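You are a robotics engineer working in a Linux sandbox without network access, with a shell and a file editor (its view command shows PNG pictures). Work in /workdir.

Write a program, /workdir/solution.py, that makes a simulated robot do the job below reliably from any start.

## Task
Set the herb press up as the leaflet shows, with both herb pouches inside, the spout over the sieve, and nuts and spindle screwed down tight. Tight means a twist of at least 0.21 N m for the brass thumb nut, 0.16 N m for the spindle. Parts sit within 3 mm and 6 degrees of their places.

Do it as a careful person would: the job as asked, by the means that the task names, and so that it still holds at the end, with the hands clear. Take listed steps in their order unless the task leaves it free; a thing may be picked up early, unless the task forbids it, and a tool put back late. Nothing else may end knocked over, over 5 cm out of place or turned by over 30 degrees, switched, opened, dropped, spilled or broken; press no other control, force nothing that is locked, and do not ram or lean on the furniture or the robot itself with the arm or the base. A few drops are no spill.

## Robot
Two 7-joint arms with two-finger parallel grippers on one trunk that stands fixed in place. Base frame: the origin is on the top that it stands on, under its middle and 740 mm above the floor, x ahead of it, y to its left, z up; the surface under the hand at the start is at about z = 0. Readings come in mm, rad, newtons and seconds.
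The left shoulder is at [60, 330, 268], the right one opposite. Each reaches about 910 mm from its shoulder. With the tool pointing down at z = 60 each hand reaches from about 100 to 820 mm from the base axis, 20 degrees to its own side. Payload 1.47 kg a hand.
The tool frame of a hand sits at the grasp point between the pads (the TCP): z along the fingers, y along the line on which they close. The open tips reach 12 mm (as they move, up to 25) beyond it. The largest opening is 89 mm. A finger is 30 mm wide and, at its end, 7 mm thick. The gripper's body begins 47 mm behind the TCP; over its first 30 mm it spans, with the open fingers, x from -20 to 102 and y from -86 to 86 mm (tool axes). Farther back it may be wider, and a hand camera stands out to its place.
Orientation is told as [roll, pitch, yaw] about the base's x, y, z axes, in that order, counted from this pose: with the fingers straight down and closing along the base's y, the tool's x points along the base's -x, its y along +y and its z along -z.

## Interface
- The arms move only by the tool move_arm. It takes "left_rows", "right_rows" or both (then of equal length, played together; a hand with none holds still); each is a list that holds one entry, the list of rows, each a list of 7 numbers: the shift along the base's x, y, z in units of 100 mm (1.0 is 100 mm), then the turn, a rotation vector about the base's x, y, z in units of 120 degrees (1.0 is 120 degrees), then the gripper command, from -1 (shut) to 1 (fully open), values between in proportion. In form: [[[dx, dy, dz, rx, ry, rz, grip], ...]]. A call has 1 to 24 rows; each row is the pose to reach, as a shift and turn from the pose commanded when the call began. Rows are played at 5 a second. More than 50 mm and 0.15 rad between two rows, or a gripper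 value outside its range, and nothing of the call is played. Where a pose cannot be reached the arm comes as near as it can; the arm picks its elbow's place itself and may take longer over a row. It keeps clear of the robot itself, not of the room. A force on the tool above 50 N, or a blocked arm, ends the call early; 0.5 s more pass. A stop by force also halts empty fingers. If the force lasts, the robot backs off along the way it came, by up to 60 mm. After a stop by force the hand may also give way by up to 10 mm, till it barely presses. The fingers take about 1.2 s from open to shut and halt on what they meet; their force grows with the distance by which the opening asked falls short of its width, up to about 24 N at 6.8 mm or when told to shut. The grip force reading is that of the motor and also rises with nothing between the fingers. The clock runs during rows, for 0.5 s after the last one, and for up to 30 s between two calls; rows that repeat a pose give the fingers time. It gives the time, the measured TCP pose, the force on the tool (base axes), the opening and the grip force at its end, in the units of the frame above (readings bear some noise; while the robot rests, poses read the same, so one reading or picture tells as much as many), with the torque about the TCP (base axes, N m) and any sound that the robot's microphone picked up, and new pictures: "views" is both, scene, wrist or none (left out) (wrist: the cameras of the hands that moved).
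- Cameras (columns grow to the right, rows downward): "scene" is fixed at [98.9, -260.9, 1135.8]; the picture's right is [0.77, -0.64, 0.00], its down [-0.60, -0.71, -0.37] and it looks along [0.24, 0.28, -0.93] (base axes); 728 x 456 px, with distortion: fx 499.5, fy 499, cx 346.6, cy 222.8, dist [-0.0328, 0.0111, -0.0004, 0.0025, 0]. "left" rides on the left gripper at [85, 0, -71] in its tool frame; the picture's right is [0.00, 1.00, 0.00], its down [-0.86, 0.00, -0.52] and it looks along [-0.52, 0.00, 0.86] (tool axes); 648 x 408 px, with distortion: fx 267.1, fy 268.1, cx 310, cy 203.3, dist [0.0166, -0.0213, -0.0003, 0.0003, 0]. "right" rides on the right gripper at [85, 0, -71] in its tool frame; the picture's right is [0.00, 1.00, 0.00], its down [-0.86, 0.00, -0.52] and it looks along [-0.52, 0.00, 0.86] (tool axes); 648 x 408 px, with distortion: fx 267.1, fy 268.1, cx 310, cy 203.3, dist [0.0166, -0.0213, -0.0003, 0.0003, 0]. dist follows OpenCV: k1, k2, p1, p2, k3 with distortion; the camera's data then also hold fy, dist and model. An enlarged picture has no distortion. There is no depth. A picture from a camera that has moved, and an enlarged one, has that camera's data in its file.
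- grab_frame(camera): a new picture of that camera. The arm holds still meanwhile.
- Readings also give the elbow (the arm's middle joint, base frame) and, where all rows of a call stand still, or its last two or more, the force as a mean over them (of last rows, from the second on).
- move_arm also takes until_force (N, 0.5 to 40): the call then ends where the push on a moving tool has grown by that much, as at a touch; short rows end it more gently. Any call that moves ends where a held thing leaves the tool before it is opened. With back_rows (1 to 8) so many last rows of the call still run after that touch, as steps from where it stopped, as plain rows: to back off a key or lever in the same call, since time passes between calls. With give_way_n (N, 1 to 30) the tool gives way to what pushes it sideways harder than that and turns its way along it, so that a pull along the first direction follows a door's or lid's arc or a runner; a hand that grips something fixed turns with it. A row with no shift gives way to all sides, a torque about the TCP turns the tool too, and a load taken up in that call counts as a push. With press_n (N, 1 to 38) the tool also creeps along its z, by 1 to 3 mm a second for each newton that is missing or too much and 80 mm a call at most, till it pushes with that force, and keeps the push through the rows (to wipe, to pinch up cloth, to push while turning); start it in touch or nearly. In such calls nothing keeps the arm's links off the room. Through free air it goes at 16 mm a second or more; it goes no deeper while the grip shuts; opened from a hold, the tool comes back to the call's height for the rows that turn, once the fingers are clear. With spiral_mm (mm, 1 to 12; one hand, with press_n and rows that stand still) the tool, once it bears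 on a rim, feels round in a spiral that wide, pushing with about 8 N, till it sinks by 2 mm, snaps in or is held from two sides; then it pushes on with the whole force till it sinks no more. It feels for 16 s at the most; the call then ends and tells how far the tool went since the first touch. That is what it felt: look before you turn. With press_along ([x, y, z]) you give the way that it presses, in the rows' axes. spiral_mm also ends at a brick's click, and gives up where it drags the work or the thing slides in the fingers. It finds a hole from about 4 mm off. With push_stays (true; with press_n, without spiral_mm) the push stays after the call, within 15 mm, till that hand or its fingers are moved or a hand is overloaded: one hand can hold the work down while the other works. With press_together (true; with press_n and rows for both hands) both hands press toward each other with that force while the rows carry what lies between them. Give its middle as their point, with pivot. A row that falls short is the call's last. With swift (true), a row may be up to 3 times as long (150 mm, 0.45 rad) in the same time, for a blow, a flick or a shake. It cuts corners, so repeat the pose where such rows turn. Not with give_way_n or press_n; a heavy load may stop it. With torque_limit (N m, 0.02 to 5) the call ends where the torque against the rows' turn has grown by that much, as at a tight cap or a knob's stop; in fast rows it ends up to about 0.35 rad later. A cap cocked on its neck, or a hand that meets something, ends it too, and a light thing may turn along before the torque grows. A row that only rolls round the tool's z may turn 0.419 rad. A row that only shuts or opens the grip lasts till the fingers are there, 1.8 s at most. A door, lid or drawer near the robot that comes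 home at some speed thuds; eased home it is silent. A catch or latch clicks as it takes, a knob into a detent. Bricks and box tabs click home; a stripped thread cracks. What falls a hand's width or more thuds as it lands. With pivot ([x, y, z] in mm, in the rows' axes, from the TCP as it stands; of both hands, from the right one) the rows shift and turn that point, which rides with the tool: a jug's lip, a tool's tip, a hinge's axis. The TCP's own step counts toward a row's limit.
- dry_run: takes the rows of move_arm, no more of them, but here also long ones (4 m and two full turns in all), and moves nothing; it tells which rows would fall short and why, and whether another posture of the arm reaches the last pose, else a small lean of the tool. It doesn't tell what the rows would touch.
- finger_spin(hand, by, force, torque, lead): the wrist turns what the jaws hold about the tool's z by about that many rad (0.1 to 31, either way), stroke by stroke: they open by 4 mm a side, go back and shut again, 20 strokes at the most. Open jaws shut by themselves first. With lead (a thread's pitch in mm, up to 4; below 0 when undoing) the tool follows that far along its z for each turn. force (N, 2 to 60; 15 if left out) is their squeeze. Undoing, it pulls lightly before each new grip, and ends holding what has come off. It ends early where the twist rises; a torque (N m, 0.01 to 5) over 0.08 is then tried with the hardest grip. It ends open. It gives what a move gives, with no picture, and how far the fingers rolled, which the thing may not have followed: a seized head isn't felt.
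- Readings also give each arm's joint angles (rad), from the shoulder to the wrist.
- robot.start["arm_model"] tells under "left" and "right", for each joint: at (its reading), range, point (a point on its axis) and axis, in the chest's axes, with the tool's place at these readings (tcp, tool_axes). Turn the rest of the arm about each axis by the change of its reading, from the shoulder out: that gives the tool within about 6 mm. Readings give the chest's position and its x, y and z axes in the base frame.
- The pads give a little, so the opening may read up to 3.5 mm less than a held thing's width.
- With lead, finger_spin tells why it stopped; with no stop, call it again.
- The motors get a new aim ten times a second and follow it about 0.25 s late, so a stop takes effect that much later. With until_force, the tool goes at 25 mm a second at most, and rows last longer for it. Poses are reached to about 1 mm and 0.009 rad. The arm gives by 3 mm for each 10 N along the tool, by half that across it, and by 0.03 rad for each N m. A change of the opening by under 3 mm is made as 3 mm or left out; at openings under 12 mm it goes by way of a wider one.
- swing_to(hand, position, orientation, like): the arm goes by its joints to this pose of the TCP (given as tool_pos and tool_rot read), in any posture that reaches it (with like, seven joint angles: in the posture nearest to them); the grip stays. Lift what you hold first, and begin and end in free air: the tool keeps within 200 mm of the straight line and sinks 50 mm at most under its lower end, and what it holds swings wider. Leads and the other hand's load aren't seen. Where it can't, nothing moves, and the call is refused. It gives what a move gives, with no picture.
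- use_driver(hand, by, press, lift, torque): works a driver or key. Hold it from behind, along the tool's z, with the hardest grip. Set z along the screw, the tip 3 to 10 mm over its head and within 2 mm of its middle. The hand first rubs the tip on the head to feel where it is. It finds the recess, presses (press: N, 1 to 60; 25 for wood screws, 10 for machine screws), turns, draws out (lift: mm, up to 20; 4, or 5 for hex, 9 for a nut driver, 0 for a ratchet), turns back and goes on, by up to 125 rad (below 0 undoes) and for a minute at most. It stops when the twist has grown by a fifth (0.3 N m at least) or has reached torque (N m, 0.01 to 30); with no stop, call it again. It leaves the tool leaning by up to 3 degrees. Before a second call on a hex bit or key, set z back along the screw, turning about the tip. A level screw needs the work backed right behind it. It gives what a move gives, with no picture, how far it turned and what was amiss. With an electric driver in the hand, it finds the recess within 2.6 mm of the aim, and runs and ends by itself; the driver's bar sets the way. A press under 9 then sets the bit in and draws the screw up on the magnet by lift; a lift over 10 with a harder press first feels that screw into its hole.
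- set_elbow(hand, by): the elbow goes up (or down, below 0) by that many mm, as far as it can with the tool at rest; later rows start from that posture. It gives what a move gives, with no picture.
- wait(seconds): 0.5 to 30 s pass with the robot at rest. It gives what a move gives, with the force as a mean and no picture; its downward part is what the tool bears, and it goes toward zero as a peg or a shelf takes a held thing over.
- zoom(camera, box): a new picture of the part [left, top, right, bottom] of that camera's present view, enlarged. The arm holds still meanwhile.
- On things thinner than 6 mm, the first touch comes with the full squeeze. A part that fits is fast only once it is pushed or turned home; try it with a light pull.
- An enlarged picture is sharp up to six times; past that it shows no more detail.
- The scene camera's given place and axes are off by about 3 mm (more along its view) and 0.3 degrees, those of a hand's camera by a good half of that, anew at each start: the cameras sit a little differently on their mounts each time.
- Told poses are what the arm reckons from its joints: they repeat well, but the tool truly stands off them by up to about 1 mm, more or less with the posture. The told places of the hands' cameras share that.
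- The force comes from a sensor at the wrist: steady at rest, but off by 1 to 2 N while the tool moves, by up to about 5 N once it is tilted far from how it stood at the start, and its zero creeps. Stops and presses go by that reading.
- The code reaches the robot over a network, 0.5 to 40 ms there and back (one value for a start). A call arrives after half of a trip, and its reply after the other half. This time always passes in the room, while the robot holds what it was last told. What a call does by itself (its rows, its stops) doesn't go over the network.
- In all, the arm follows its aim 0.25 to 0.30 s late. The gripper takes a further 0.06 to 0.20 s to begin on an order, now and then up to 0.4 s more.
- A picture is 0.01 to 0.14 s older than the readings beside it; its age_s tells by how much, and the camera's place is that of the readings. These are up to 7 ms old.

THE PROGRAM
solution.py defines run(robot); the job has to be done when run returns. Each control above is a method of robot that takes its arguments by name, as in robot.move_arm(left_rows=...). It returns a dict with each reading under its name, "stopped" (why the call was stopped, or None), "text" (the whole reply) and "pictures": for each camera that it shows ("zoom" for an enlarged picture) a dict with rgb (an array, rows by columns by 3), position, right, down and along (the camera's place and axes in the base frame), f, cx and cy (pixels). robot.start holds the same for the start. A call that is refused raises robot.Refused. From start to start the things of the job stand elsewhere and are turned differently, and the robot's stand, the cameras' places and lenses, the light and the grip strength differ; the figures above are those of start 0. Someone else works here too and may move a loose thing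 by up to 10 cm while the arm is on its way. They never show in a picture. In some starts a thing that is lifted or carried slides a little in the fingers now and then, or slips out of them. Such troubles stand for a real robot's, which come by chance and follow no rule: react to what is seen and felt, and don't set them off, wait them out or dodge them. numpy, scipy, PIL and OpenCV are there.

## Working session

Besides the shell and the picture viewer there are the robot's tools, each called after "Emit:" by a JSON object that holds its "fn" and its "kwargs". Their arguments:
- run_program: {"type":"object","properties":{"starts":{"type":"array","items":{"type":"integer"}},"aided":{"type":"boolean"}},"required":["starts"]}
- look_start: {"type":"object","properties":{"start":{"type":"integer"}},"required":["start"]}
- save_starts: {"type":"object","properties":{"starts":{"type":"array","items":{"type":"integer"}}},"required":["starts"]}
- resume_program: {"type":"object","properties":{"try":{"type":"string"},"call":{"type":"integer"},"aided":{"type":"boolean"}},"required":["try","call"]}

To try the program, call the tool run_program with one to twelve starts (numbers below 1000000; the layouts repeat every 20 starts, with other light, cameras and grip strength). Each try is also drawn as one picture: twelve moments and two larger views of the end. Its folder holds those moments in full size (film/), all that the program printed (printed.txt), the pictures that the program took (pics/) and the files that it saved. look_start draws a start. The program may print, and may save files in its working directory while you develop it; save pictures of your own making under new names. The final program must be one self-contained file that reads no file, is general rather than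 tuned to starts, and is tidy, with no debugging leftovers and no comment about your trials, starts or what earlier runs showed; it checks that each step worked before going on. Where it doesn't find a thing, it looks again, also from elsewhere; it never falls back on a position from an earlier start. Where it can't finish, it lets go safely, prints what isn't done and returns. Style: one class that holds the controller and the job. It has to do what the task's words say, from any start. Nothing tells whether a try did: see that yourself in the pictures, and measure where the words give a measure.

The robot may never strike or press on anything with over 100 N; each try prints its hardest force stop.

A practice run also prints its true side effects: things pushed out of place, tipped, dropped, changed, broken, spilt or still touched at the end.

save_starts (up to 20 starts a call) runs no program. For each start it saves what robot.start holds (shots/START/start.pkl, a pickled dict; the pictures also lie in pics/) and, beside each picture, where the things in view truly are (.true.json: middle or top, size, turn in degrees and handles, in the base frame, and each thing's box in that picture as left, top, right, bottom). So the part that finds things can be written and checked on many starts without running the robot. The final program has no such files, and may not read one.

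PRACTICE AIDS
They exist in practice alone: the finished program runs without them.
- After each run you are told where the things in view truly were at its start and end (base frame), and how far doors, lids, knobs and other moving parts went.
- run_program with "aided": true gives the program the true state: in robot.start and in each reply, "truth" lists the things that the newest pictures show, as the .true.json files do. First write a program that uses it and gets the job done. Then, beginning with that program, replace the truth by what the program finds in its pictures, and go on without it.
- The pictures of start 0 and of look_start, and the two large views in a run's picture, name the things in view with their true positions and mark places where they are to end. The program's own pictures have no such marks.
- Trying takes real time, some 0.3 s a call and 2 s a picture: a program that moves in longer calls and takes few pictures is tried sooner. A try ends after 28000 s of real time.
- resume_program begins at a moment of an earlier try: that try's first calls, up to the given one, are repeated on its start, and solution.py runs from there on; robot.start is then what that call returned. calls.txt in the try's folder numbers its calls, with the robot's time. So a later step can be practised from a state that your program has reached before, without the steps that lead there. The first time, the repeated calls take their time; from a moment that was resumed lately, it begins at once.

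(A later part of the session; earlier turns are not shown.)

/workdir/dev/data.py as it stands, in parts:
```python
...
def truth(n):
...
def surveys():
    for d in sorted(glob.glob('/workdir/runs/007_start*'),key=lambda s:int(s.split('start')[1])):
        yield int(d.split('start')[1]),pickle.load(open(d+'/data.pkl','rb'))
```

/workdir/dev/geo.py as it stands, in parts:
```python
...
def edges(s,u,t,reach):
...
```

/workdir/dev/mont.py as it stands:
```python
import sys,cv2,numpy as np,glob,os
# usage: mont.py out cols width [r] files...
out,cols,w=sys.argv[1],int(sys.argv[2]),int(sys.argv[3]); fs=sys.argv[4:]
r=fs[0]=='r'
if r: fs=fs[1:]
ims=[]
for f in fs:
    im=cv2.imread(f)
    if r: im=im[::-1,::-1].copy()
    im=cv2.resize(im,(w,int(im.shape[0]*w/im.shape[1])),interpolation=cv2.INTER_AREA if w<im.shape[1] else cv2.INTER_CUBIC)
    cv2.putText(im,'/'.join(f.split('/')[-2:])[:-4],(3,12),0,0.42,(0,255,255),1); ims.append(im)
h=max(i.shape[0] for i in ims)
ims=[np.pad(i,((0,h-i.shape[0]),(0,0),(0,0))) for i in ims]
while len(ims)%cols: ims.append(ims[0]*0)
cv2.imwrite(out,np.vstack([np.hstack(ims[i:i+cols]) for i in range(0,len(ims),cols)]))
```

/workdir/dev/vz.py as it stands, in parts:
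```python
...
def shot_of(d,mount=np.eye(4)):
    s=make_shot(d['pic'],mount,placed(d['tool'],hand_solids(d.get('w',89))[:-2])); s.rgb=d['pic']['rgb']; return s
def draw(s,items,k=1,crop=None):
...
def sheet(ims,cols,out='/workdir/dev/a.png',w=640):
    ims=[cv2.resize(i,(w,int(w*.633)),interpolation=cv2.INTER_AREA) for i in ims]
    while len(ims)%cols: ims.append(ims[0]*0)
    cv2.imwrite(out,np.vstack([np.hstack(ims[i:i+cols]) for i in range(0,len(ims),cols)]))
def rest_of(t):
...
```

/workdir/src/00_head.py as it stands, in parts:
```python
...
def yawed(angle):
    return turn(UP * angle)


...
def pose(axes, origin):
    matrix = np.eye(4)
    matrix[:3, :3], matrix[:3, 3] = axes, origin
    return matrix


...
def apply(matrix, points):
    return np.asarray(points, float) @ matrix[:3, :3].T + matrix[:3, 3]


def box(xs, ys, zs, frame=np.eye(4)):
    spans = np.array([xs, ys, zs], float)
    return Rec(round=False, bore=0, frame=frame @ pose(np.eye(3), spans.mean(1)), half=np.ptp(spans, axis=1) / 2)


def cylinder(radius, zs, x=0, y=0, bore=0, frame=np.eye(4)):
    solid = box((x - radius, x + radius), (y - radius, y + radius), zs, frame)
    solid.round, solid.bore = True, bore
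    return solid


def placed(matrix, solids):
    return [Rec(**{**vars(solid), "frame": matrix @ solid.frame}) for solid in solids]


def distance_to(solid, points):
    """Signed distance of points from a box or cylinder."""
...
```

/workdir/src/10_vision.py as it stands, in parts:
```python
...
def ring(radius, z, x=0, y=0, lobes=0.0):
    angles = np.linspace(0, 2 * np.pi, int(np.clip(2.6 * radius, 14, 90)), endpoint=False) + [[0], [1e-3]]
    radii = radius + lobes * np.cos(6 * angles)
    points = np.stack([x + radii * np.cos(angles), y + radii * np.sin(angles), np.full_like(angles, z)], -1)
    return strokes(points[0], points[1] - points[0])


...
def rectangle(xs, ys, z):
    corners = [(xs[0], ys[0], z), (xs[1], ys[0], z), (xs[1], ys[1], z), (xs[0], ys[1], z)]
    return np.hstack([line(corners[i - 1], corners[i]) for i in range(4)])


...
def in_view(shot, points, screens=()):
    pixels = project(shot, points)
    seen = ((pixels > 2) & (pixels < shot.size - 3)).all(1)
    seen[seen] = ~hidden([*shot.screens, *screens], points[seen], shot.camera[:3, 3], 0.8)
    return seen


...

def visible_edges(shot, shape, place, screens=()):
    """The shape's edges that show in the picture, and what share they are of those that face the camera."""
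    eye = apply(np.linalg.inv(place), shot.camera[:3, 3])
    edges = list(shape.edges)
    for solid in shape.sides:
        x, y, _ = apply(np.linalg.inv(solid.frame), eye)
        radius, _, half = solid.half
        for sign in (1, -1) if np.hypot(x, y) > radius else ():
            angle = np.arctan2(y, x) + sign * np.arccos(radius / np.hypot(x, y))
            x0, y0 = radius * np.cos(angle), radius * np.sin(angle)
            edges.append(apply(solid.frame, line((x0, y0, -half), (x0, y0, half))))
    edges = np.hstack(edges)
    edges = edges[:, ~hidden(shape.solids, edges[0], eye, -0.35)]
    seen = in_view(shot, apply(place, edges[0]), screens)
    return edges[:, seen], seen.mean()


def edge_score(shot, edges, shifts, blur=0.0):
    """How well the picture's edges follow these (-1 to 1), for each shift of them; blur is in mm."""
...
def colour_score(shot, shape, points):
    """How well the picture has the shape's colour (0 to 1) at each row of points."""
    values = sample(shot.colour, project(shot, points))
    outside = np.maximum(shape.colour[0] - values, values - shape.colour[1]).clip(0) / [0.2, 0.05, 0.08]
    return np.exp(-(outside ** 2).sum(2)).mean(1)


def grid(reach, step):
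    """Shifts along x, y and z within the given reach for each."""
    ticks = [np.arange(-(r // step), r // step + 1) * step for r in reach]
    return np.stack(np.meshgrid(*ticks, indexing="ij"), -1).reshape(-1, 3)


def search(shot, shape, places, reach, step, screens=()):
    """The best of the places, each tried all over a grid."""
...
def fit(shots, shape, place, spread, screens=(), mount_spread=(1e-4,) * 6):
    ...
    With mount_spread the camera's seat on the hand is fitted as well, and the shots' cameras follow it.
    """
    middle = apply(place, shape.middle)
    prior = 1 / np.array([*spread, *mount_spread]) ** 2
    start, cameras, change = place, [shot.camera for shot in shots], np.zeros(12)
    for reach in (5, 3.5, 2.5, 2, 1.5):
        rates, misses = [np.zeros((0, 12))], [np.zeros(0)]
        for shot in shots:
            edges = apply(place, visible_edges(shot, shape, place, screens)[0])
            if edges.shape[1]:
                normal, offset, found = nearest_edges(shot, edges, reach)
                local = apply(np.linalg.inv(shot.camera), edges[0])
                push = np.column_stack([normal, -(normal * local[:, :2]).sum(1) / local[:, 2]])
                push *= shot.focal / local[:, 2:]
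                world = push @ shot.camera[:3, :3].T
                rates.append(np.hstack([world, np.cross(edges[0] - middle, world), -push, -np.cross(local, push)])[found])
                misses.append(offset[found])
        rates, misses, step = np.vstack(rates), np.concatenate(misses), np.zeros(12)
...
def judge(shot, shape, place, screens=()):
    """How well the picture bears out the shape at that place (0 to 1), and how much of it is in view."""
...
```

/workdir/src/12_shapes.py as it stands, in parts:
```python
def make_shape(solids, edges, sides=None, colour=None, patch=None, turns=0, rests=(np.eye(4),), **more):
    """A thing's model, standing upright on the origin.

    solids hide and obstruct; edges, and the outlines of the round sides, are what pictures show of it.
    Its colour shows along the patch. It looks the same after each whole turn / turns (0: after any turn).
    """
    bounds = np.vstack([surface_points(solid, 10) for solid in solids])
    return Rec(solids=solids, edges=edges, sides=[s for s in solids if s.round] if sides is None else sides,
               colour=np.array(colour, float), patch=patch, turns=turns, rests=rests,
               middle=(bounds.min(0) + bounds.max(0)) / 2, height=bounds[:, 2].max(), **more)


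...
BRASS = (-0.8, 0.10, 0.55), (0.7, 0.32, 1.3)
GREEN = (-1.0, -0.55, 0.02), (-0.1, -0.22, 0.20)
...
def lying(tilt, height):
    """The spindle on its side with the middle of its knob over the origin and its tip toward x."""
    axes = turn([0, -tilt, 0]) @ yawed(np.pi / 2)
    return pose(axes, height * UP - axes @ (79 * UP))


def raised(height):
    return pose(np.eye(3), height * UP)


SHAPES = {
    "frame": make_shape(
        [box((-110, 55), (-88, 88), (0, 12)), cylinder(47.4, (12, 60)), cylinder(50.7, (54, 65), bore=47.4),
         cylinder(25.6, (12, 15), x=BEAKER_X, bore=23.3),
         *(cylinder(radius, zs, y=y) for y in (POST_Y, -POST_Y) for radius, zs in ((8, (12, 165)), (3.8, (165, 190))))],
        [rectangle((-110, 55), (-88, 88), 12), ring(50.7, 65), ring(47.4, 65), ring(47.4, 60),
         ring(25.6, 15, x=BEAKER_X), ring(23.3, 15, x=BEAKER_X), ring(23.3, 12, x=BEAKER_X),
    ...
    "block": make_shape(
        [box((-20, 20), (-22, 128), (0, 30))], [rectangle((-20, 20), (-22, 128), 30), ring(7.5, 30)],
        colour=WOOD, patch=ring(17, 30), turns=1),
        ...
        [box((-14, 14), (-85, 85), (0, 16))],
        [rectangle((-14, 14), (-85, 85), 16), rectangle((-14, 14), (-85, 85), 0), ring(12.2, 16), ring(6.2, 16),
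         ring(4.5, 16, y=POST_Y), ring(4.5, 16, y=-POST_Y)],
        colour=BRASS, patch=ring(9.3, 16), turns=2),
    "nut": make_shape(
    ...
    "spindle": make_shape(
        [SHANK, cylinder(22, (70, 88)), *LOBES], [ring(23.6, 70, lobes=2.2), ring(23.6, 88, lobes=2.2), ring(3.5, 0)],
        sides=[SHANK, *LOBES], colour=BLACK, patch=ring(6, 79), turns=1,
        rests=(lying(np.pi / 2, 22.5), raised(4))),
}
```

View /workdir/dev/a.png

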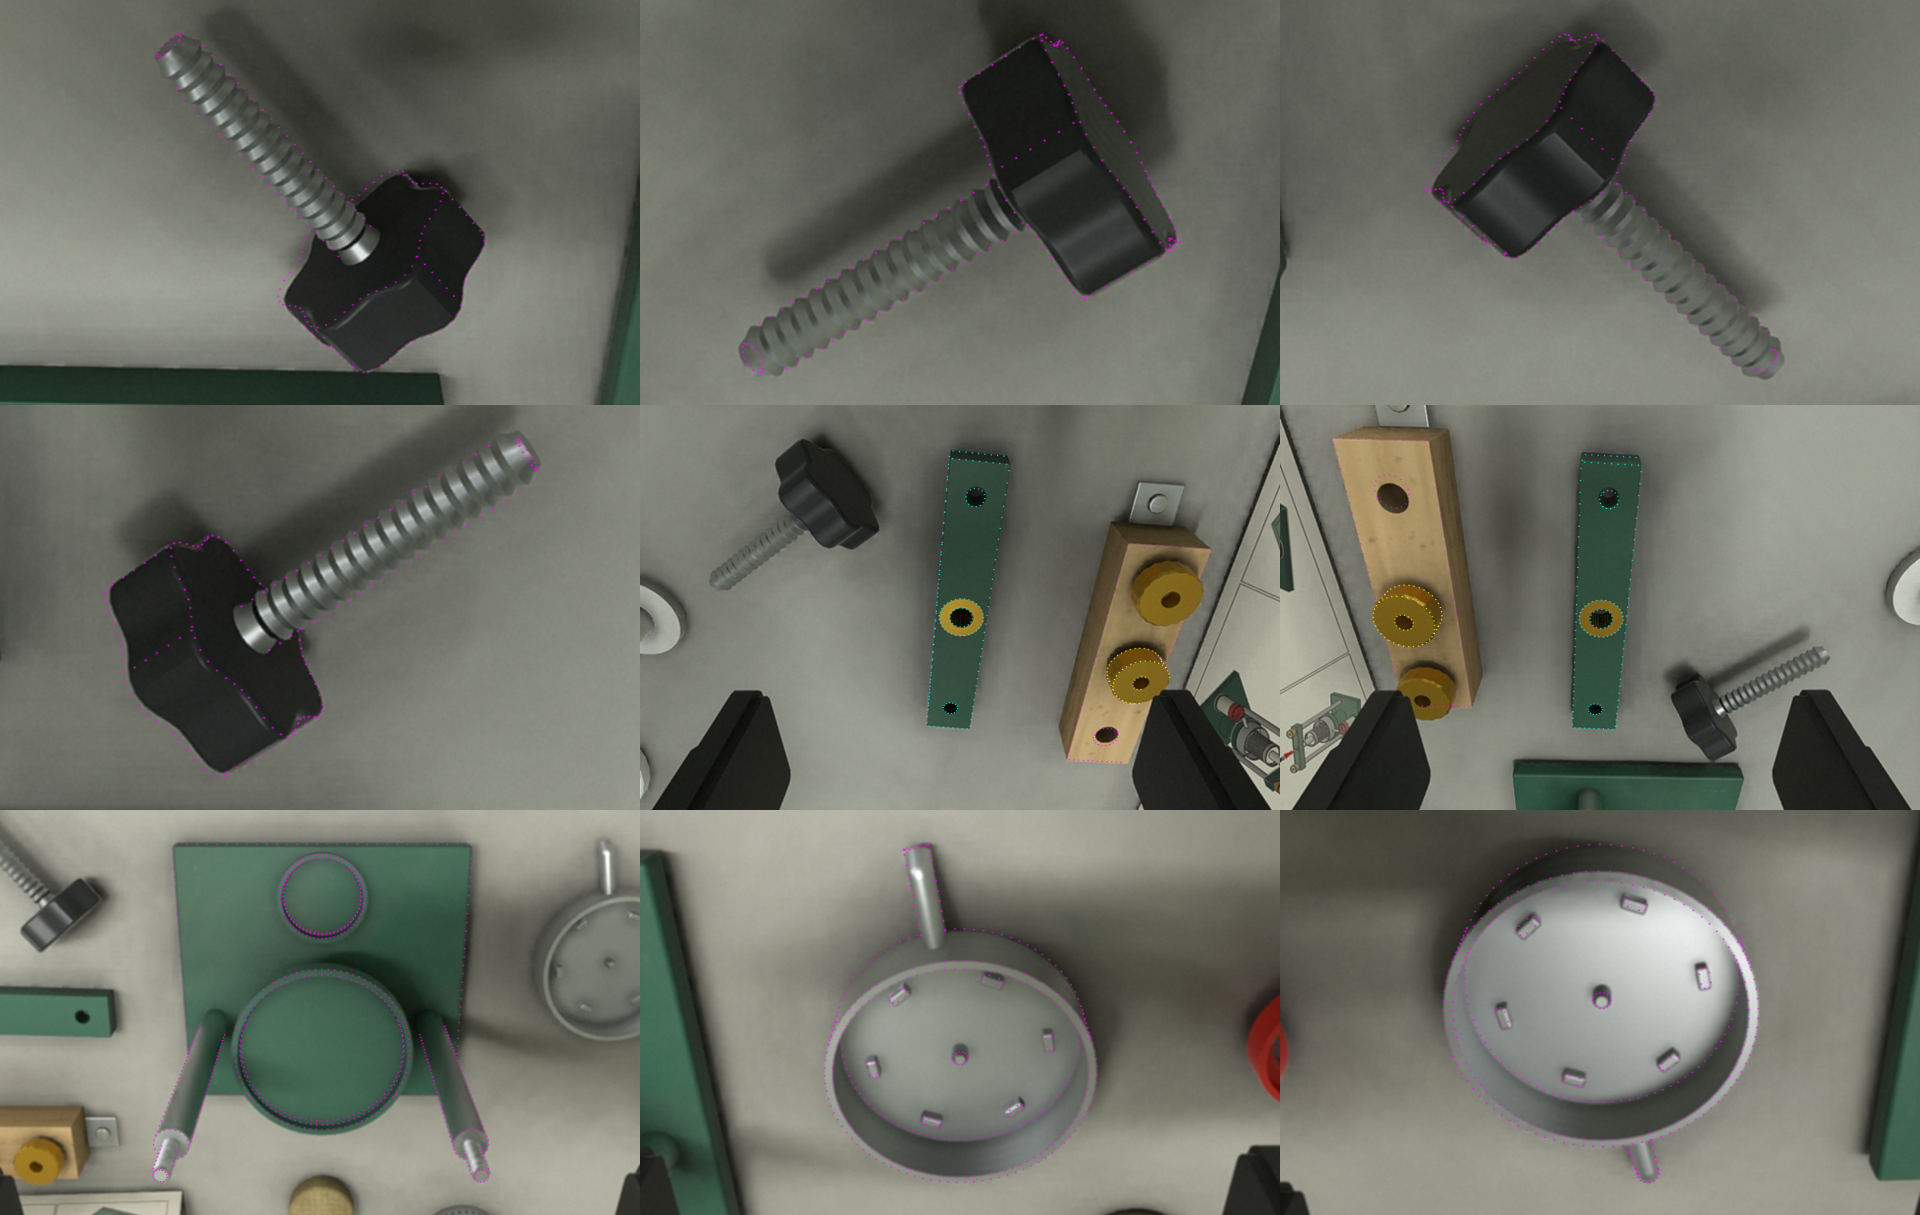

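```bash
cd /workdir; python3 - <<'E'
s=open('src/12_shapes.py').read()
s=s.replace("[box((-20, 20), (-22, 128), (0, 30))], [rectangle((-20, 20), (-22, 128), 30), ring(7.5, 30)]","[box((-20, 20), (-25, 125), (0, 30))], [ring(7, 30), rectangle((-20, 20), (-25, 125), 30)]")
s=s.replace("[rectangle((-110, 55), (-88, 88), 12), ring(50.7, 65), ring(47.4, 65), ring(47.4, 60),","[ring(50.7, 65), ring(47.4, 65), ring(47.4, 60), rectangle((-110, 55), (-88, 88), 12),")
s=s.replace("""        [rectangle((-14, 14), (-85, 85), 16), rectangle((-14, 14), (-85, 85), 0), ring(12.2, 16), ring(6.2, 16),
""","""        [ring(12.2, 16), ring(6.2, 16), rectangle((-14, 14), (-85, 85), 16), rectangle((-14, 14), (-85, 85), 0),
""")
s=s.replace("[ring(23.6, 70, lobes=2.2), ring(23.6, 88, lobes=2.2), ring(3.5, 0)]","[ring(23.6, 88, lobes=2.2), ring(23.6, 70, lobes=2.2), ring(3.5, 0)]")
s+='''def sightings(shot, kind, spots, screens, most=4):
    """Where the picture shows something like this kind of thing, standing on one of the spots."""
    shape, found = SHAPES[kind], []
    for rest in shape.rests:
        patch = apply(rest, shape.patch[0, ::len(shape.patch[0]) // 12])
        shifts = spots[in_view(shot, spots + patch.mean(0))]
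        scores = colour_score(shot, shape, patch + shifts[:, None]) if len(shifts) else np.zeros(0)
        shifts, scores = shifts[scores > 0.55], scores[scores > 0.55]
        if len(shifts):
            scores += edge_score(shot, apply(rest, shape.edges[0][:, ::2]), shifts, 1.2)
        for _ in range(most):
            if not len(shifts):
                break
            gaps = np.linalg.norm(shifts - shifts[scores.argmax()], axis=1)
            spot = shifts[(gaps < 22) & (scores > scores.max() - 0.12)].mean(0)
            shifts, scores = shifts[gaps > 30], scores[gaps > 30]
            if not in_view(shot, patch + spot, screens).any():
                continue
            place = pose(np.eye(3), spot) @ rest
            if shape.turns:
                angles = np.arange(0, 2 * np.pi / (shape.turns if rest[2, 2] < 0.9 or kind != "spindle" else 6), 0.07)
                place = search(shot, shape, [pose(yawed(a), spot) @ rest for a in angles], (8, 8, 0), 4, screens)
            place = search(shot, shape, [place], (6, 6, 0), 1.5, screens)
            tilt = 0.1 if kind == "spindle" else 0.002
            place = fit([shot], shape, place, (5, 5, 0.7, tilt, tilt, 0.1 if shape.turns else 1e-4), screens)
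            score, share = judge(shot, shape, place, screens)
            tint = colour_score(shot, shape, apply(place, shape.patch[:1]))[0]
            if share > 0.5:
                found.append(Rec(kind=kind, place=place, score=score * (0.5 + 0.5 * tint) * (0.6 + 0.4 * share)))
    return found


'''
open('src/12_shapes.py','w').write(s)
E
cat > dev/ev_survey.py <<'E'
exec(open('/workdir/dev/vz.py').read())
kinds=sys.argv[1].split(','); R={k:[] for k in kinds}; bad=[]
for n,D in surveys():
    if len(sys.argv)>2 and str(n) not in sys.argv[2].split(','): continue
    T=truth(n); f=[t for t in T if t['kind']=='frame'][0]['c']; F=pose(np.eye(3),[f[0],f[1],0])
    T.append(dict(kind='block',c=f+[89.5,-290,0]))
    L=rest_of([t for t in T if t['kind']=='leaflet'][0])
    fixed=placed(L,SHAPES['leaflet'].solids)+[cylinder(62,(0,300),60,y) for y in (330,-330)]+[cylinder(48,(0,90),-5),box((-110,78),(-26,26),(70,125))]+placed(F,[box((-130,110),(-1500,-490),(0,20)),box((355,900),(-2000,2000),(0,900)),box((-900,900),(600,900),(0,900))])
    S=[shot_of(d) for d in D]
    for k in kinds:
        t0=time.time(); scr=fixed+(placed(F,SHAPES['frame'].solids) if k!='frame' else [])
        spots=grid((380,720,0),3)+[380,40,0]
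        for so in scr: spots=spots[distance_to(so,spots+[0,0,5])>10]
        C=[]
        for i,s in enumerate(S):
            for c in sightings(s,k,spots,scr):
                m=apply(c.place,[0,0,44 if k=='spindle' else 0])
                c.err=min(np.linalg.norm(m[:2]-t['c'][:2]) for t in T if t['kind']==k); c.i=i; c.m=m; C.append(c)
        tr=[sorted([round(c.score,2) for c in C if np.linalg.norm(c.m[:2]-t['c'][:2])<7],reverse=True) for t in T if t['kind']==k]
        fl=sorted([c for c in C if c.err>=7],key=lambda c:-c.score)[:1]
        near=lambda c:min(T,key=lambda t:np.linalg.norm(c.m[:2]-t['c'][:2]))['kind']
        print(n,k,'true',*[np.array(x) for x in tr],'false',[(round(float(c.score),2),round(float(c.err)),near(c),c.i) for c in fl],round(time.time()-t0,1))
E
(python3 dev/ev_survey.py frame,block,beaker,sieve,pan,disc > /tmp/o1 2>&1 &  OMP_NUM_THREADS=1 python3 dev/ev_survey.py sleeve,pouch,plunger,crossbar,nut,spindle > /tmp/o2 2>&1; wait); cat /tmp/o1 /tmp/o2 | sort -s -k2,2
```

```text
0 beaker true [0.96 0.94 0.91] false [(0.61, 323, 'plunger', 7)] 1.5
1 beaker true [0.9  0.87 0.69] false [(0.62, 351, 'plunger', 7)] 1.6
2 beaker true [0.97 0.96 0.92 0.88 0.82] false [(0.67, 376, 'plunger', 7)] 1.5
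3 beaker true [0.91 0.88] false [(0.59, 328, 'plunger', 0)] 1.4
4 beaker true [0.92 0.91 0.9 ] false [(0.59, 552, 'plunger', 3)] 1.6
6 beaker true [0.96 0.95 0.93 0.9  0.88 0.86] false [(0.65, 433, 'plunger', 7)] 1.5
8 beaker true [0.98 0.91 0.79] false [(0.68, 514, 'plunger', 7)] 1.4
9 beaker true [0.9  0.89] false [(0.52, 95, 'plunger', 7)] 1.2
11 beaker true [0.94 0.94 0.93 0.93] false [(0.58, 446, 'plunger', 7)] 1.3
12 beaker true [0.86] false [(0.62, 476, 'plunger', 6)] 1.4
16 beaker true [0.9  0.89] false [(0.6, 279, 'plunger', 7)] 1.4
17 beaker true [0.97 0.94 0.92] false [(0.59, 726, 'plunger', 6)] 1.4
0 block true [0.91] false [(0.54, 21, 'block', 3)] 3.6
1 block true [0.95 0.94 0.89] false [(0.69, 99, 'nut', 2)] 3.5
2 block true [0.91] false [(0.63, 98, 'nut', 2)] 3.6
3 block true [0.66 0.57] false [(0.65, 100, 'nut', 3)] 2.6
4 block true [0.92] false [(0.62, 98, 'nut', 2)] 3.9
6 block true [0.9] false [(0.62, 100, 'nut', 2)] 3.8
8 block true [0.93 0.89] false [(0.61, 103, 'nut', 2)] 3.4
9 block true [0.93 0.8 ] false [(0.64, 99, 'nut', 2)] 3.6
11 block true [0.95] false [(0.62, 99, 'nut', 2)] 3.2
12 block true [0.53] false [(0.52, 101, 'nut', 3)] 4.0
16 block true [0.91] false [(0.64, 101, 'nut', 2)] 3.1
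17 block true [0.94 0.9 ] false [(0.54, 93, 'nut', 2)] 3.3
0 crossbar true [0.98 0.96 0.86 0.65] false [(0.45, 138, 'nut', 2)] 2.0
1 crossbar true [0.96 0.95 0.94 0.92 0.9 ] false [(0.5, 106, 'nut', 2)] 2.2
2 crossbar true [0.97 0.96 0.92 0.87 0.85] false [(0.48, 177, 'nut', 2)] 2.2
3 crossbar true [0.98 0.97 0.96 0.91] false [(0.5, 208, 'block', 0)] 1.7
4 crossbar true [0.99 0.86] false [(0.41, 191, 'nut', 3)] 1.6
6 crossbar true [0.91 0.8 ] false [(0.44, 196, 'nut', 2)] 1.6
8 crossbar true [0.96] false [(0.48, 162, 'nut', 2)] 1.5
9 crossbar true [0.89] false [(0.44, 165, 'block', 4)] 1.9
11 crossbar true [] false [(0.44, 171, 'nut', 2)] 1.2
12 crossbar true [0.97 0.97] false [(0.47, 153, 'nut', 3)] 1.6
16 crossbar true [0.96 0.74] false [(0.47, 114, 'nut', 2)] 1.5
17 crossbar true [0.94 0.86] false [(0.48, 132, 'block', 0)] 1.5
0 disc true [0.96 0.95 0.95] false [(0.67, 185, 'sleeve', 3)] 1.0
1 disc true [0.95 0.91 0.91] false [(0.6, 179, 'sleeve', 0)] 1.0
2 disc true [0.97 0.89 0.86] false [(0.63, 532, 'sleeve', 3)] 0.8
3 disc true [0.95 0.8  0.74 0.72] false [(0.59, 263, 'sleeve', 0)] 1.0
4 disc true [0.91 0.81 0.6 ] false [(0.71, 198, 'sleeve', 3)] 1.2
6 disc true [0.91 0.9  0.88] false [(0.72, 456, 'sleeve', 6)] 0.9
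8 disc true [0.97 0.96 0.95] false [(0.66, 239, 'sleeve', 0)] 1.1
9 disc true [0.95 0.92 0.76] false [(0.63, 332, 'sleeve', 7)] 0.8
11 disc true [0.97 0.95 0.94 0.91 0.74] false [(0.68, 428, 'sleeve', 3)] 0.9
12 disc true [0.96 0.93 0.88] false [(0.64, 454, 'sleeve', 0)] 0.9
16 disc true [0.93 0.93 0.93 0.7 ] false [(0.64, 568, 'sleeve', 7)] 0.9
17 disc true [0.96 0.95 0.93 0.92] false [(0.64, 73, 'sleeve', 7)] 1.3
0 frame true [0.88 0.73 0.61] false [(0.31, 89, 'frame', 0)] 10.0
1 frame true [0.79 0.78 0.76] false [(0.33, 95, 'frame', 7)] 8.0
2 frame true [0.84 0.7  0.59] false [(0.39, 95, 'sieve', 0)] 11.5
3 frame true [0.72 0.67 0.66 0.6 ] false [(0.35, 103, 'frame', 3)] 8.8
4 frame true [0.85 0.73 0.58] false [(0.28, 26, 'frame', 0)] 10.0
6 frame true [0.82 0.76 0.72 0.58] false [(0.27, 37, 'frame', 7)] 11.0
8 frame true [0.9  0.89 0.79 0.61] false [(0.33, 64, 'frame', 3)] 14.7
9 frame true [0.85 0.81 0.72] false [(0.3, 56, 'frame', 7)] 8.5
11 frame true [0.87 0.85 0.79 0.75 0.62] false [(0.34, 32, 'frame', 6)] 14.6
12 frame true [0.84 0.77 0.71 0.61] false [(0.28, 98, 'frame', 0)] 10.0
16 frame true [0.85 0.76 0.7  0.61] false [(0.29, 95, 'disc', 7)] 10.0
17 frame true [0.87 0.87 0.8  0.47] false [(0.33, 70, 'frame', 3)] 14.0
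0 nut true [0.93 0.9  0.87] [0.94 0.92] false [(0.92, 17, 'nut', 2)] 1.3
1 nut true [0.94 0.93 0.81] [0.95 0.93 0.83] false [(0.92, 11, 'nut', 2)] 1.3
2 nut true [0.93 0.92 0.87] [0.93 0.92] false [(0.92, 19, 'nut', 2)] 1.5
3 nut true [0.91 0.9  0.88] [0.9  0.83] false [(0.89, 39, 'nut', 0)] 1.3
4 nut true [0.9  0.89] [0.91 0.9 ] false [(0.91, 18, 'nut', 2)] 1.3
6 nut true [0.89 0.88 0.88] [0.88 0.88] false [(0.9, 13, 'nut', 2)] 1.3
8 nut true [0.93 0.92 0.87] [0.92 0.88] false [(0.92, 12, 'nut', 3)] 1.3
9 nut true [0.95 0.95 0.89 0.58 0.57 0.56] [0.96 0.96 0.91] false [(0.94, 8, 'nut', 3)] 1.3
11 nut true [0.92 0.9  0.89] [0.9 0.9] false [(0.92, 12, 'nut', 2)] 1.2
12 nut true [0.92 0.92 0.87] [0.88 0.87] false [(0.9, 16, 'nut', 2)] 1.3
16 nut true [0.95 0.94 0.87] [0.93 0.92] false [(0.92, 14, 'nut', 2)] 1.3
17 nut true [0.93 0.92 0.86] [0.93 0.85] false [(0.91, 10, 'nut', 3)] 1.3
0 pan true [0.76 0.74 0.68 0.66] false [(0.47, 17, 'pan', 3)] 15.0
1 pan true [0.78 0.76 0.73 0.54] false [(0.47, 22, 'pan', 7)] 15.6
2 pan true [0.71 0.66] false [(0.43, 24, 'pan', 0)] 15.3
3 pan true [0.81 0.78] false [(0.52, 16, 'pan', 5)] 15.4
4 pan true [0.79 0.78 0.77 0.76] false [(0.47, 27, 'pan', 3)] 15.3
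6 pan true [0.83 0.81 0.76 0.73 0.54] false [(0.54, 8, 'pan', 5)] 14.8
8 pan true [0.87 0.86 0.85 0.84 0.76 0.75] false [(0.45, 116, 'sleeve', 1)] 14.6
9 pan true [0.81 0.78 0.67 0.55] false [(0.58, 8, 'pan', 5)] 14.5
11 pan true [0.8  0.78 0.77 0.75 0.65 0.5 ] false [(0.32, 339, 'plunger', 4)] 13.9
12 pan true [0.82 0.7  0.66] false [(0.32, 263, 'beaker', 3)] 14.5
16 pan true [0.8  0.76] false [(0.51, 16, 'pan', 1)] 14.8
17 pan true [0.82 0.81 0.71 0.71 0.67 0.66] false [(0.35, 149, 'sleeve', 0)] 17.5
0 plunger true [0.93 0.89 0.88] false [(0.58, 318, 'beaker', 5)] 1.4
1 plunger true [0.92 0.89] false [(0.5, 331, 'beaker', 4)] 1.4
2 plunger true [0.98 0.98 0.97 0.92 0.9 ] false [(0.62, 370, 'beaker', 0)] 1.5
3 plunger true [0.88 0.86 0.72] false [(0.48, 298, 'beaker', 7)] 1.5
4 plunger true [0.93 0.92] false [(0.77, 7, 'plunger', 4)] 1.4
6 plunger true [0.95 0.94 0.91] false [(0.69, 432, 'beaker', 1)] 1.5
8 plunger true [0.93 0.9  0.88] false [(0.57, 513, 'beaker', 5)] 1.6
9 plunger true [0.9  0.87 0.81] false [(0.49, 107, 'beaker', 7)] 1.4
11 plunger true [0.92 0.89 0.82] false [(0.55, 455, 'beaker', 0)] 1.4
12 plunger true [0.94 0.93 0.92 0.92 0.86] false [(0.54, 510, 'beaker', 3)] 1.5
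16 plunger true [0.97 0.96 0.96 0.96 0.93] false [(0.53, 308, 'beaker', 7)] 1.5
17 plunger true [0.89 0.74] false [(0.58, 739, 'beaker', 1)] 1.4
0 pouch true [0.95 0.87 0.7 ] [0.93 0.9 ] false [(0.46, 384, 'block', 2)] 0.8
1 pouch true [0.93 0.85] [0.93 0.93 0.91 0.85] false [(0.41, 317, 'block', 0)] 0.8
2 pouch true [0.94 0.81] [0.9  0.61] false [(0.42, 478, 'block', 3)] 0.8
3 pouch true [0.93 0.91 0.55] [0.93 0.93 0.91] false [(0.4, 336, 'block', 3)] 0.9
4 pouch true [0.95 0.87] [0.95 0.93 0.93] false [(0.44, 459, 'block', 2)] 0.8
6 pouch true [0.95 0.92 0.89 0.89] [0.94 0.91 0.88] false [(0.49, 7, 'pouch', 1)] 0.8
8 pouch true [0.94 0.93 0.89] [0.95 0.88 0.64] false [(0.4, 510, 'block', 2)] 0.8
9 pouch true [0.93 0.93 0.92] [0.93 0.91] false [(0.41, 316, 'block', 3)] 0.7
11 pouch true [0.93 0.85 0.84] [0.92 0.9  0.85] false [(0.46, 22, 'pouch', 3)] 0.8
12 pouch true [0.96 0.94 0.93 0.87 0.78 0.76] [0.93 0.92 0.92] false [(0.51, 18, 'pouch', 3)] 0.9
16 pouch true [0.93 0.86] [0.93 0.65] false [(0.42, 372, 'block', 2)] 0.8
17 pouch true [0.92 0.9  0.86] [0.94 0.85 0.78] false [(0.44, 259, 'block', 2)] 0.8
0 sieve true [0.98 0.97 0.89 0.87 0.86] false [] 0.8
1 sieve true [0.91 0.83 0.82 0.82 0.81] false [] 0.9
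2 sieve true [0.92 0.89 0.88 0.8 ] false [] 0.8
3 sieve true [0.93 0.92] false [] 0.8
4 sieve true [0.93 0.92 0.84 0.81] false [] 0.7
6 sieve true [0.83 0.76] false [] 0.7
8 sieve true [0.86 0.83 0.83] false [] 0.8
9 sieve true [0.9  0.88 0.86 0.84 0.77] false [] 0.6
11 sieve true [0.88 0.84 0.68] false [] 0.6
12 sieve true [0.93 0.92 0.89 0.85 0.84 0.57] false [] 0.8
16 sieve true [0.88 0.87 0.86 0.64] false [] 0.7
17 sieve true [0.9  0.85 0.78] false [] 0.7
0 sleeve true [0.87 0.85] false [(0.55, 478, 'beaker', 5)] 1.7
1 sleeve true [0.9  0.77] false [(0.53, 496, 'plunger', 6)] 1.5
2 sleeve true [0.83 0.8 ] false [(0.62, 390, 'beaker', 1)] 1.8
3 sleeve true [0.87] false [(0.59, 321, 'pan', 4)] 1.7
4 sleeve true [0.77] false [(0.54, 237, 'beaker', 0)] 1.6
6 sleeve true [0.95 0.95 0.95 0.93 0.92] false [(0.64, 506, 'beaker', 5)] 1.6
8 sleeve true [0.88 0.88 0.87 0.85] false [(0.58, 123, 'pan', 4)] 1.7
9 sleeve true [0.89 0.87 0.82] false [(0.5, 226, 'sieve', 1)] 1.6
11 sleeve true [0.85 0.84] false [(0.53, 183, 'beaker', 1)] 1.6
12 sleeve true [0.87 0.8 ] false [(0.59, 344, 'plunger', 7)] 1.6
16 sleeve true [0.85 0.83 0.82 0.81] false [(0.61, 567, 'plunger', 6)] 1.6
17 sleeve true [0.83 0.82 0.79] false [(0.55, 160, 'pan', 5)] 1.6
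0 spindle true [0.45] false [(0.65, 10, 'spindle', 0)] 12.2
1 spindle true [0.71 0.68 0.68 0.62 0.61] false [(0.54, 393, 'sleeve', 0)] 12.7
2 spindle true [0.75] false [(0.54, 617, 'sleeve', 0)] 13.1
3 spindle true [0.77 0.76] false [(0.67, 70, 'spindle', 0)] 11.8
4 spindle true [0.8  0.77] false [(0.5, 583, 'sleeve', 0)] 11.8
6 spindle true [0.65] false [(0.69, 269, 'sleeve', 6)] 13.6
8 spindle true [0.8  0.69] false [(0.64, 203, 'sleeve', 1)] 13.0
9 spindle true [0.65] false [(0.64, 525, 'sleeve', 0)] 11.5
11 spindle true [] false [(0.57, 662, 'disc', 5)] 13.9
12 spindle true [0.75 0.73] false [(0.59, 388, 'sleeve', 0)] 12.7
16 spindle true [] false [(0.61, 14, 'spindle', 2)] 13.4
17 spindle true [0.84] false [(0.61, 505, 'sleeve', 0)] 12.3
```

```bash
cd /workdir; ls runs/007_start11/pics | grep png | tr '\n' ' '; python3 dev/mont.py dev/a.png 3 648 $(ls runs/007_start11/pics/*zoom.png | sed -n '3p;4p;7p') $(ls runs/007_start0/pics/*zoom.png | sed -n '1p;4p') $(ls runs/007_start6/pics/*zoom.png | sed -n '4p')
```

```text
000_left.png 000_right.png 000_scene.png 004_zoom.png 005_zoom.png 006_zoom.png 007_zoom.png 012_zoom.png 013_zoom.png 014_zoom.png 015_zoom.png 
```

View /workdir/dev/a.png

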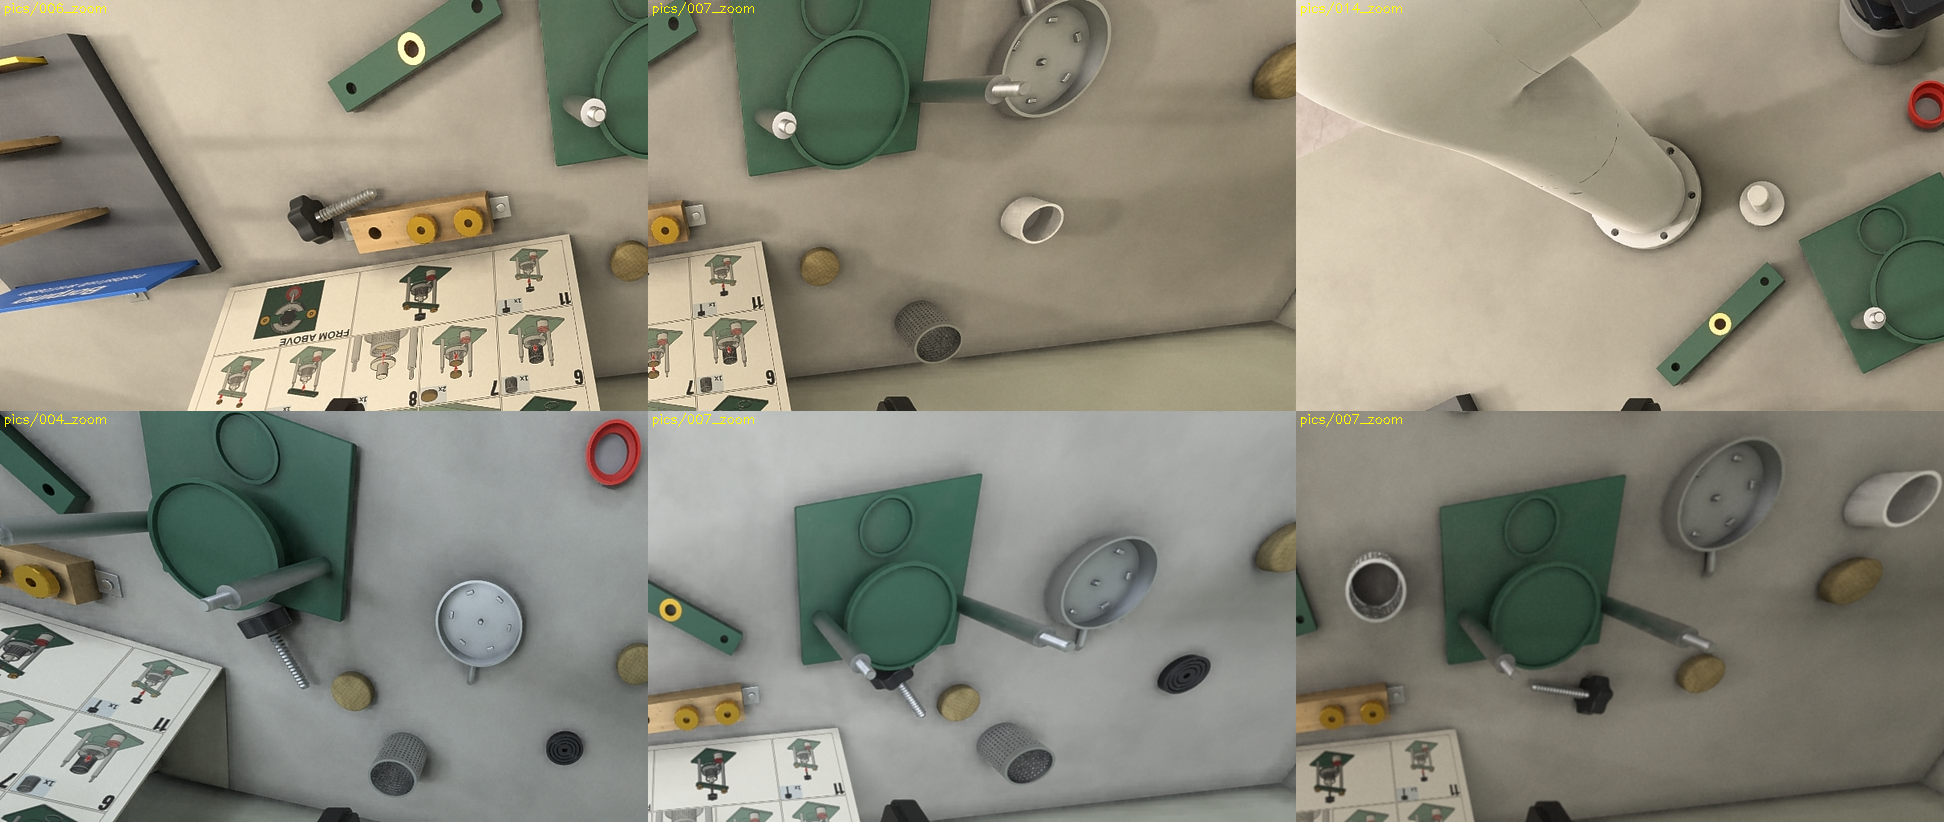

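```bash
cd /workdir; python3 - <<'E'
s=open('src/12_shapes.py').read()
s=s.replace("colour=BRASS, patch=ring(9.3, 16), turns=2","colour=GREEN, patch=ring(15, 16), turns=2")
s=s.replace("rests=(np.eye(4),), **more):","rests=(np.eye(4),), stripes=(), **more):")
s=s.replace("patch=patch, turns=turns, rests=rests,","patch=patch, turns=turns, rests=rests, stripes=stripes,")
s=s.replace("    solids hide and obstruct; edges, and the outlines of the round sides, are what pictures show of it.\n","    solids hide and obstruct; edges, and the outlines of the round sides, are what pictures show of it;\n    stripes are edges that have a direction but no sure place.\n")
s=s.replace("rests=(lying(np.pi / 2, 22.5), raised(4))),","stripes=[ring(5.5, z)[:, ::2] for z in range(4, 64, 3)],\n        rests=(lying(np.pi / 2, 22.5), lying(1.33, 24), raised(4))),")
s=s.replace("shifts, scores = shifts[scores > 0.55], scores[scores > 0.55]","shifts, scores = shifts[scores > 0.5], scores[scores > 0.5]")
s=s.replace("""            scores += edge_score(shot, apply(rest, shape.edges[0][:, ::2]), shifts, 1.2)
""","""            rims = edge_score(shot, apply(rest, shape.edges[0][:, ::2]), shifts, 1.2)
            keep = (rims > 0.25) | (rest[2, 2] < 0.9)
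            shifts, scores = shifts[keep], (scores + rims * rest[2, 2])[keep]
""")
s=s.replace("""angles = np.arange(0, 2 * np.pi / (shape.turns if rest[2, 2] < 0.9 or kind != "spindle" else 6), 0.07)
                place = search(shot, shape, [pose(yawed(a), spot) @ rest for a in angles], (8, 8, 0), 4, screens)""",
"""angles = np.arange(0, 2 * np.pi / (shape.turns if rest[2, 2] < 0.9 or kind != "spindle" else 6), 0.09)
                reach = 3 if rest[2, 2] > 0.9 else 12
                place = search(shot, shape, [pose(yawed(a), spot) @ rest for a in angles], (reach, reach, 0), 3)""")
open('src/12_shapes.py','w').write(s)
s=open('src/10_vision.py').read()
s=s.replace("def visible_edges(shot, shape, place, screens=()):","def visible_edges(shot, shape, place, screens=(), stripes=True):")
s=s.replace("    edges = list(shape.edges)\n","    edges = [*shape.edges, *(shape.stripes if stripes else ())]\n")
s=s.replace("visible_edges(shot, shape, place, screens)[0])\n            if edges.shape[1]","visible_edges(shot, shape, place, screens, stripes=False)[0])\n            if edges.shape[1]")
open('src/10_vision.py','w').write(s)
E
export OMP_NUM_THREADS=1; (python3 dev/ev_survey.py frame,pan,crossbar > /tmp/o1 2>&1 &  python3 dev/ev_survey.py spindle > /tmp/o2 2>&1; wait); cat /tmp/o1 /tmp/o2 | sort -s -k2,2
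```

```text
0 crossbar true [0.87 0.85 0.75 0.6 ] false [(0.43, 67, 'crossbar', 4)] 1.3
1 crossbar true [0.82 0.81 0.8  0.79 0.75] false [(0.44, 66, 'crossbar', 6)] 1.5
2 crossbar true [0.83 0.81 0.73] false [(0.43, 68, 'crossbar', 4)] 1.5
3 crossbar true [0.9  0.85 0.84 0.83] false [(0.45, 71, 'crossbar', 0)] 1.5
4 crossbar true [0.87 0.75] false [(0.39, 67, 'crossbar', 2)] 1.0
6 crossbar true [0.79] false [(0.44, 69, 'crossbar', 2)] 1.2
8 crossbar true [0.89] false [(0.42, 63, 'crossbar', 2)] 0.8
9 crossbar true [0.8] false [(0.39, 70, 'crossbar', 4)] 1.2
11 crossbar true [0.76 0.7 ] false [(0.4, 68, 'crossbar', 6)] 1.2
12 crossbar true [0.89 0.86] false [(0.49, 67, 'crossbar', 4)] 1.1
16 crossbar true [0.86 0.63] false [(0.47, 69, 'crossbar', 4)] 1.2
17 crossbar true [0.8  0.71] false [(0.37, 68, 'crossbar', 4)] 1.1
0 frame true [0.88 0.73 0.61] false [(0.31, 91, 'frame', 0)] 5.0
1 frame true [0.79 0.78 0.76] false [(0.34, 20, 'frame', 7)] 3.3
2 frame true [0.84 0.71 0.6 ] false [(0.35, 99, 'sieve', 0)] 3.2
3 frame true [0.74 0.72 0.67 0.6 ] false [(0.4, 15, 'frame', 7)] 4.9
4 frame true [0.85 0.73 0.58] false [(0.31, 89, 'frame', 0)] 3.9
6 frame true [0.82 0.76 0.73 0.58] false [(0.32, 109, 'sleeve', 3)] 6.1
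8 frame true [0.9  0.89 0.79 0.61 0.57] false [(0.32, 71, 'frame', 7)] 4.9
9 frame true [0.85 0.81 0.72] false [(0.3, 56, 'frame', 7)] 3.8
11 frame true [0.87 0.85 0.79 0.75 0.62] false [(0.3, 69, 'frame', 7)] 4.3
12 frame true [0.84 0.77 0.72 0.61] false [(0.31, 93, 'frame', 0)] 5.3
16 frame true [0.85 0.76 0.7  0.61] false [(0.28, 96, 'frame', 0)] 4.4
17 frame true [0.87 0.87 0.8  0.61] false [(0.33, 77, 'frame', 6)] 4.2
0 pan true [0.77 0.73 0.68 0.66] false [(0.39, 20, 'pan', 7)] 7.5
1 pan true [0.8  0.76 0.73 0.56] false [(0.44, 22, 'pan', 7)] 6.9
2 pan true [0.71 0.66] false [(0.46, 22, 'pan', 0)] 6.5
3 pan true [0.8  0.77] false [(0.44, 356, 'sleeve', 0)] 5.4
4 pan true [0.77 0.77 0.76 0.73] false [(0.47, 27, 'pan', 3)] 6.6
6 pan true [0.83 0.81 0.76 0.73] false [(0.53, 11, 'pan', 5)] 8.2
8 pan true [0.87 0.86 0.85 0.85 0.76 0.74] false [(0.45, 21, 'pan', 7)] 6.4
9 pan true [0.81 0.79 0.63] false [(0.58, 8, 'pan', 5)] 6.1
11 pan true [0.81 0.8  0.77 0.73 0.64 0.51] false [(0.33, 291, 'sleeve', 0)] 7.2
12 pan true [0.82 0.7  0.67] false [(0.29, 277, 'beaker', 3)] 6.3
16 pan true [0.8  0.76] false [(0.43, 20, 'pan', 1)] 7.5
17 pan true [0.82 0.81 0.71 0.69 0.67 0.66] false [(0.37, 148, 'sleeve', 0)] 8.4
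0 spindle true [0.33] false [(0.51, 166, 'sleeve', 0)] 16.8
1 spindle true [0.71 0.68 0.54 0.53 0.47 0.44 0.42] false [(0.59, 13, 'spindle', 0)] 18.3
2 spindle true [0.52] false [(0.52, 733, 'disc', 4)] 17.8
3 spindle true [0.61 0.61 0.57 0.57 0.53 0.53 0.51] false [(0.61, 737, 'disc', 5)] 17.3
4 spindle true [0.66 0.66 0.61 0.6  0.59 0.57] false [(0.54, 17, 'spindle', 4)] 17.0
6 spindle true [0.5  0.47] false [(0.69, 269, 'sleeve', 6)] 19.1
8 spindle true [0.65 0.62 0.62 0.59] false [(0.67, 200, 'sleeve', 1)] 17.7
9 spindle true [0.44] false [(0.5, 520, 'sleeve', 0)] 17.4
11 spindle true [0.63 0.63 0.63 0.62] false [(0.57, 663, 'disc', 5)] 19.9
12 spindle true [] false [(0.55, 611, 'disc', 5)] 18.3
16 spindle true [] false [(0.55, 368, 'disc', 6)] 18.0
17 spindle true [0.63 0.5  0.5  0.49] false [(0.51, 505, 'sleeve', 0)] 18.9
```

```bash
cd /workdir; cat > /tmp/s.py <<'E'
exec(open('/workdir/dev/vz.py').read())
ims=[]
for n,D in surveys():
    if n not in (0,2,6,9,16,12,17): continue
    T=truth(n); t=[t for t in T if t['kind']=='spindle'][0]; f=[t for t in T if t['kind']=='frame'][0]['c']; F=pose(np.eye(3),[f[0],f[1],0])
    spots=grid((70,70,0),3)+[*t['c'][:2],0]
    for i,d in enumerate(D):
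        s=shot_of(d); scr=placed(F,SHAPES['frame'].solids)
        C=sightings(s,'spindle',spots,scr)
        if C:
            c=max(C,key=lambda c:c.score); print(n,i,[round(c.score,2) for c in C],apply(c.place,[0,0,44])-t['c'],c.place[:3,2])
            ims.append(draw(s,[(SHAPES['spindle'],c.place,scr)],5,1))
sheet(ims,4,w=480)
E
python3 /tmp/s.py
```

```text
0 0 [np.float64(0.25), np.float64(0.35), np.float64(0.2), np.float64(0.24), np.float64(0.19)] [-27.61 -43.61  -7.38] [-0.36  0.9   0.25]
0 3 [np.float64(0.34), np.float64(0.35), np.float64(0.37)] [ 7.96  2.78 -7.39] [-0.86 -0.45  0.25]
2 2 [np.float64(0.52), np.float64(0.33), np.float64(0.44), np.float64(0.12), np.float64(0.33), np.float64(0.31), np.float64(0.33), np.float64(0.18), np.float64(0.21)] [ 2.77 -1.84 -0.64] [ 0.91 -0.4   0.04]
6 0 [np.float64(0.47), np.float64(0.52), np.float64(0.09), np.float64(0.55), np.float64(0.43), np.float64(0.34), np.float64(0.21)] [-1.83  8.68 -7.31] [0.2  0.95 0.23]
6 3 [np.float64(0.47), np.float64(0.47), np.float64(0.5), np.float64(0.16), np.float64(0.36), np.float64(0.36), np.float64(0.17)] [-6.35 -1.45 -0.61] [0.32 0.95 0.05]
9 2 [np.float64(0.32), np.float64(0.44), np.float64(0.11), np.float64(0.31), np.float64(0.26), np.float64(0.2)] [-4.74  4.73 -0.41] [-0.25 -0.97 -0.04]
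12 2 [np.float64(0.4), np.float64(0.37), np.float64(0.39), np.float64(0.28), np.float64(0.44), np.float64(0.3), np.float64(0.19), np.float64(0.39), np.float64(0.68)] [-2.95  1.79 -0.04] [0.06 0.01 1.  ]
16 2 [np.float64(0.37), np.float64(0.25), np.float64(0.37), np.float64(0.19), np.float64(0.42), np.float64(0.27), np.float64(0.27), np.float64(0.2), np.float64(0.28)] [-4.69  6.14 -3.26] [-0.81 -0.55  0.19]
17 0 [np.float64(0.25)] [-49.61  57.71  -7.25] [0.96 0.19 0.2 ]
17 2 [np.float64(0.64), np.float64(0.52), np.float64(0.53), np.float64(0.16), np.float64(0.53), np.float64(0.53), np.float64(0.18), np.float64(0.18), np.float64(0.39)] [-1.98 -0.67 -0.63] [ 0.59 -0.81  0.04]
```

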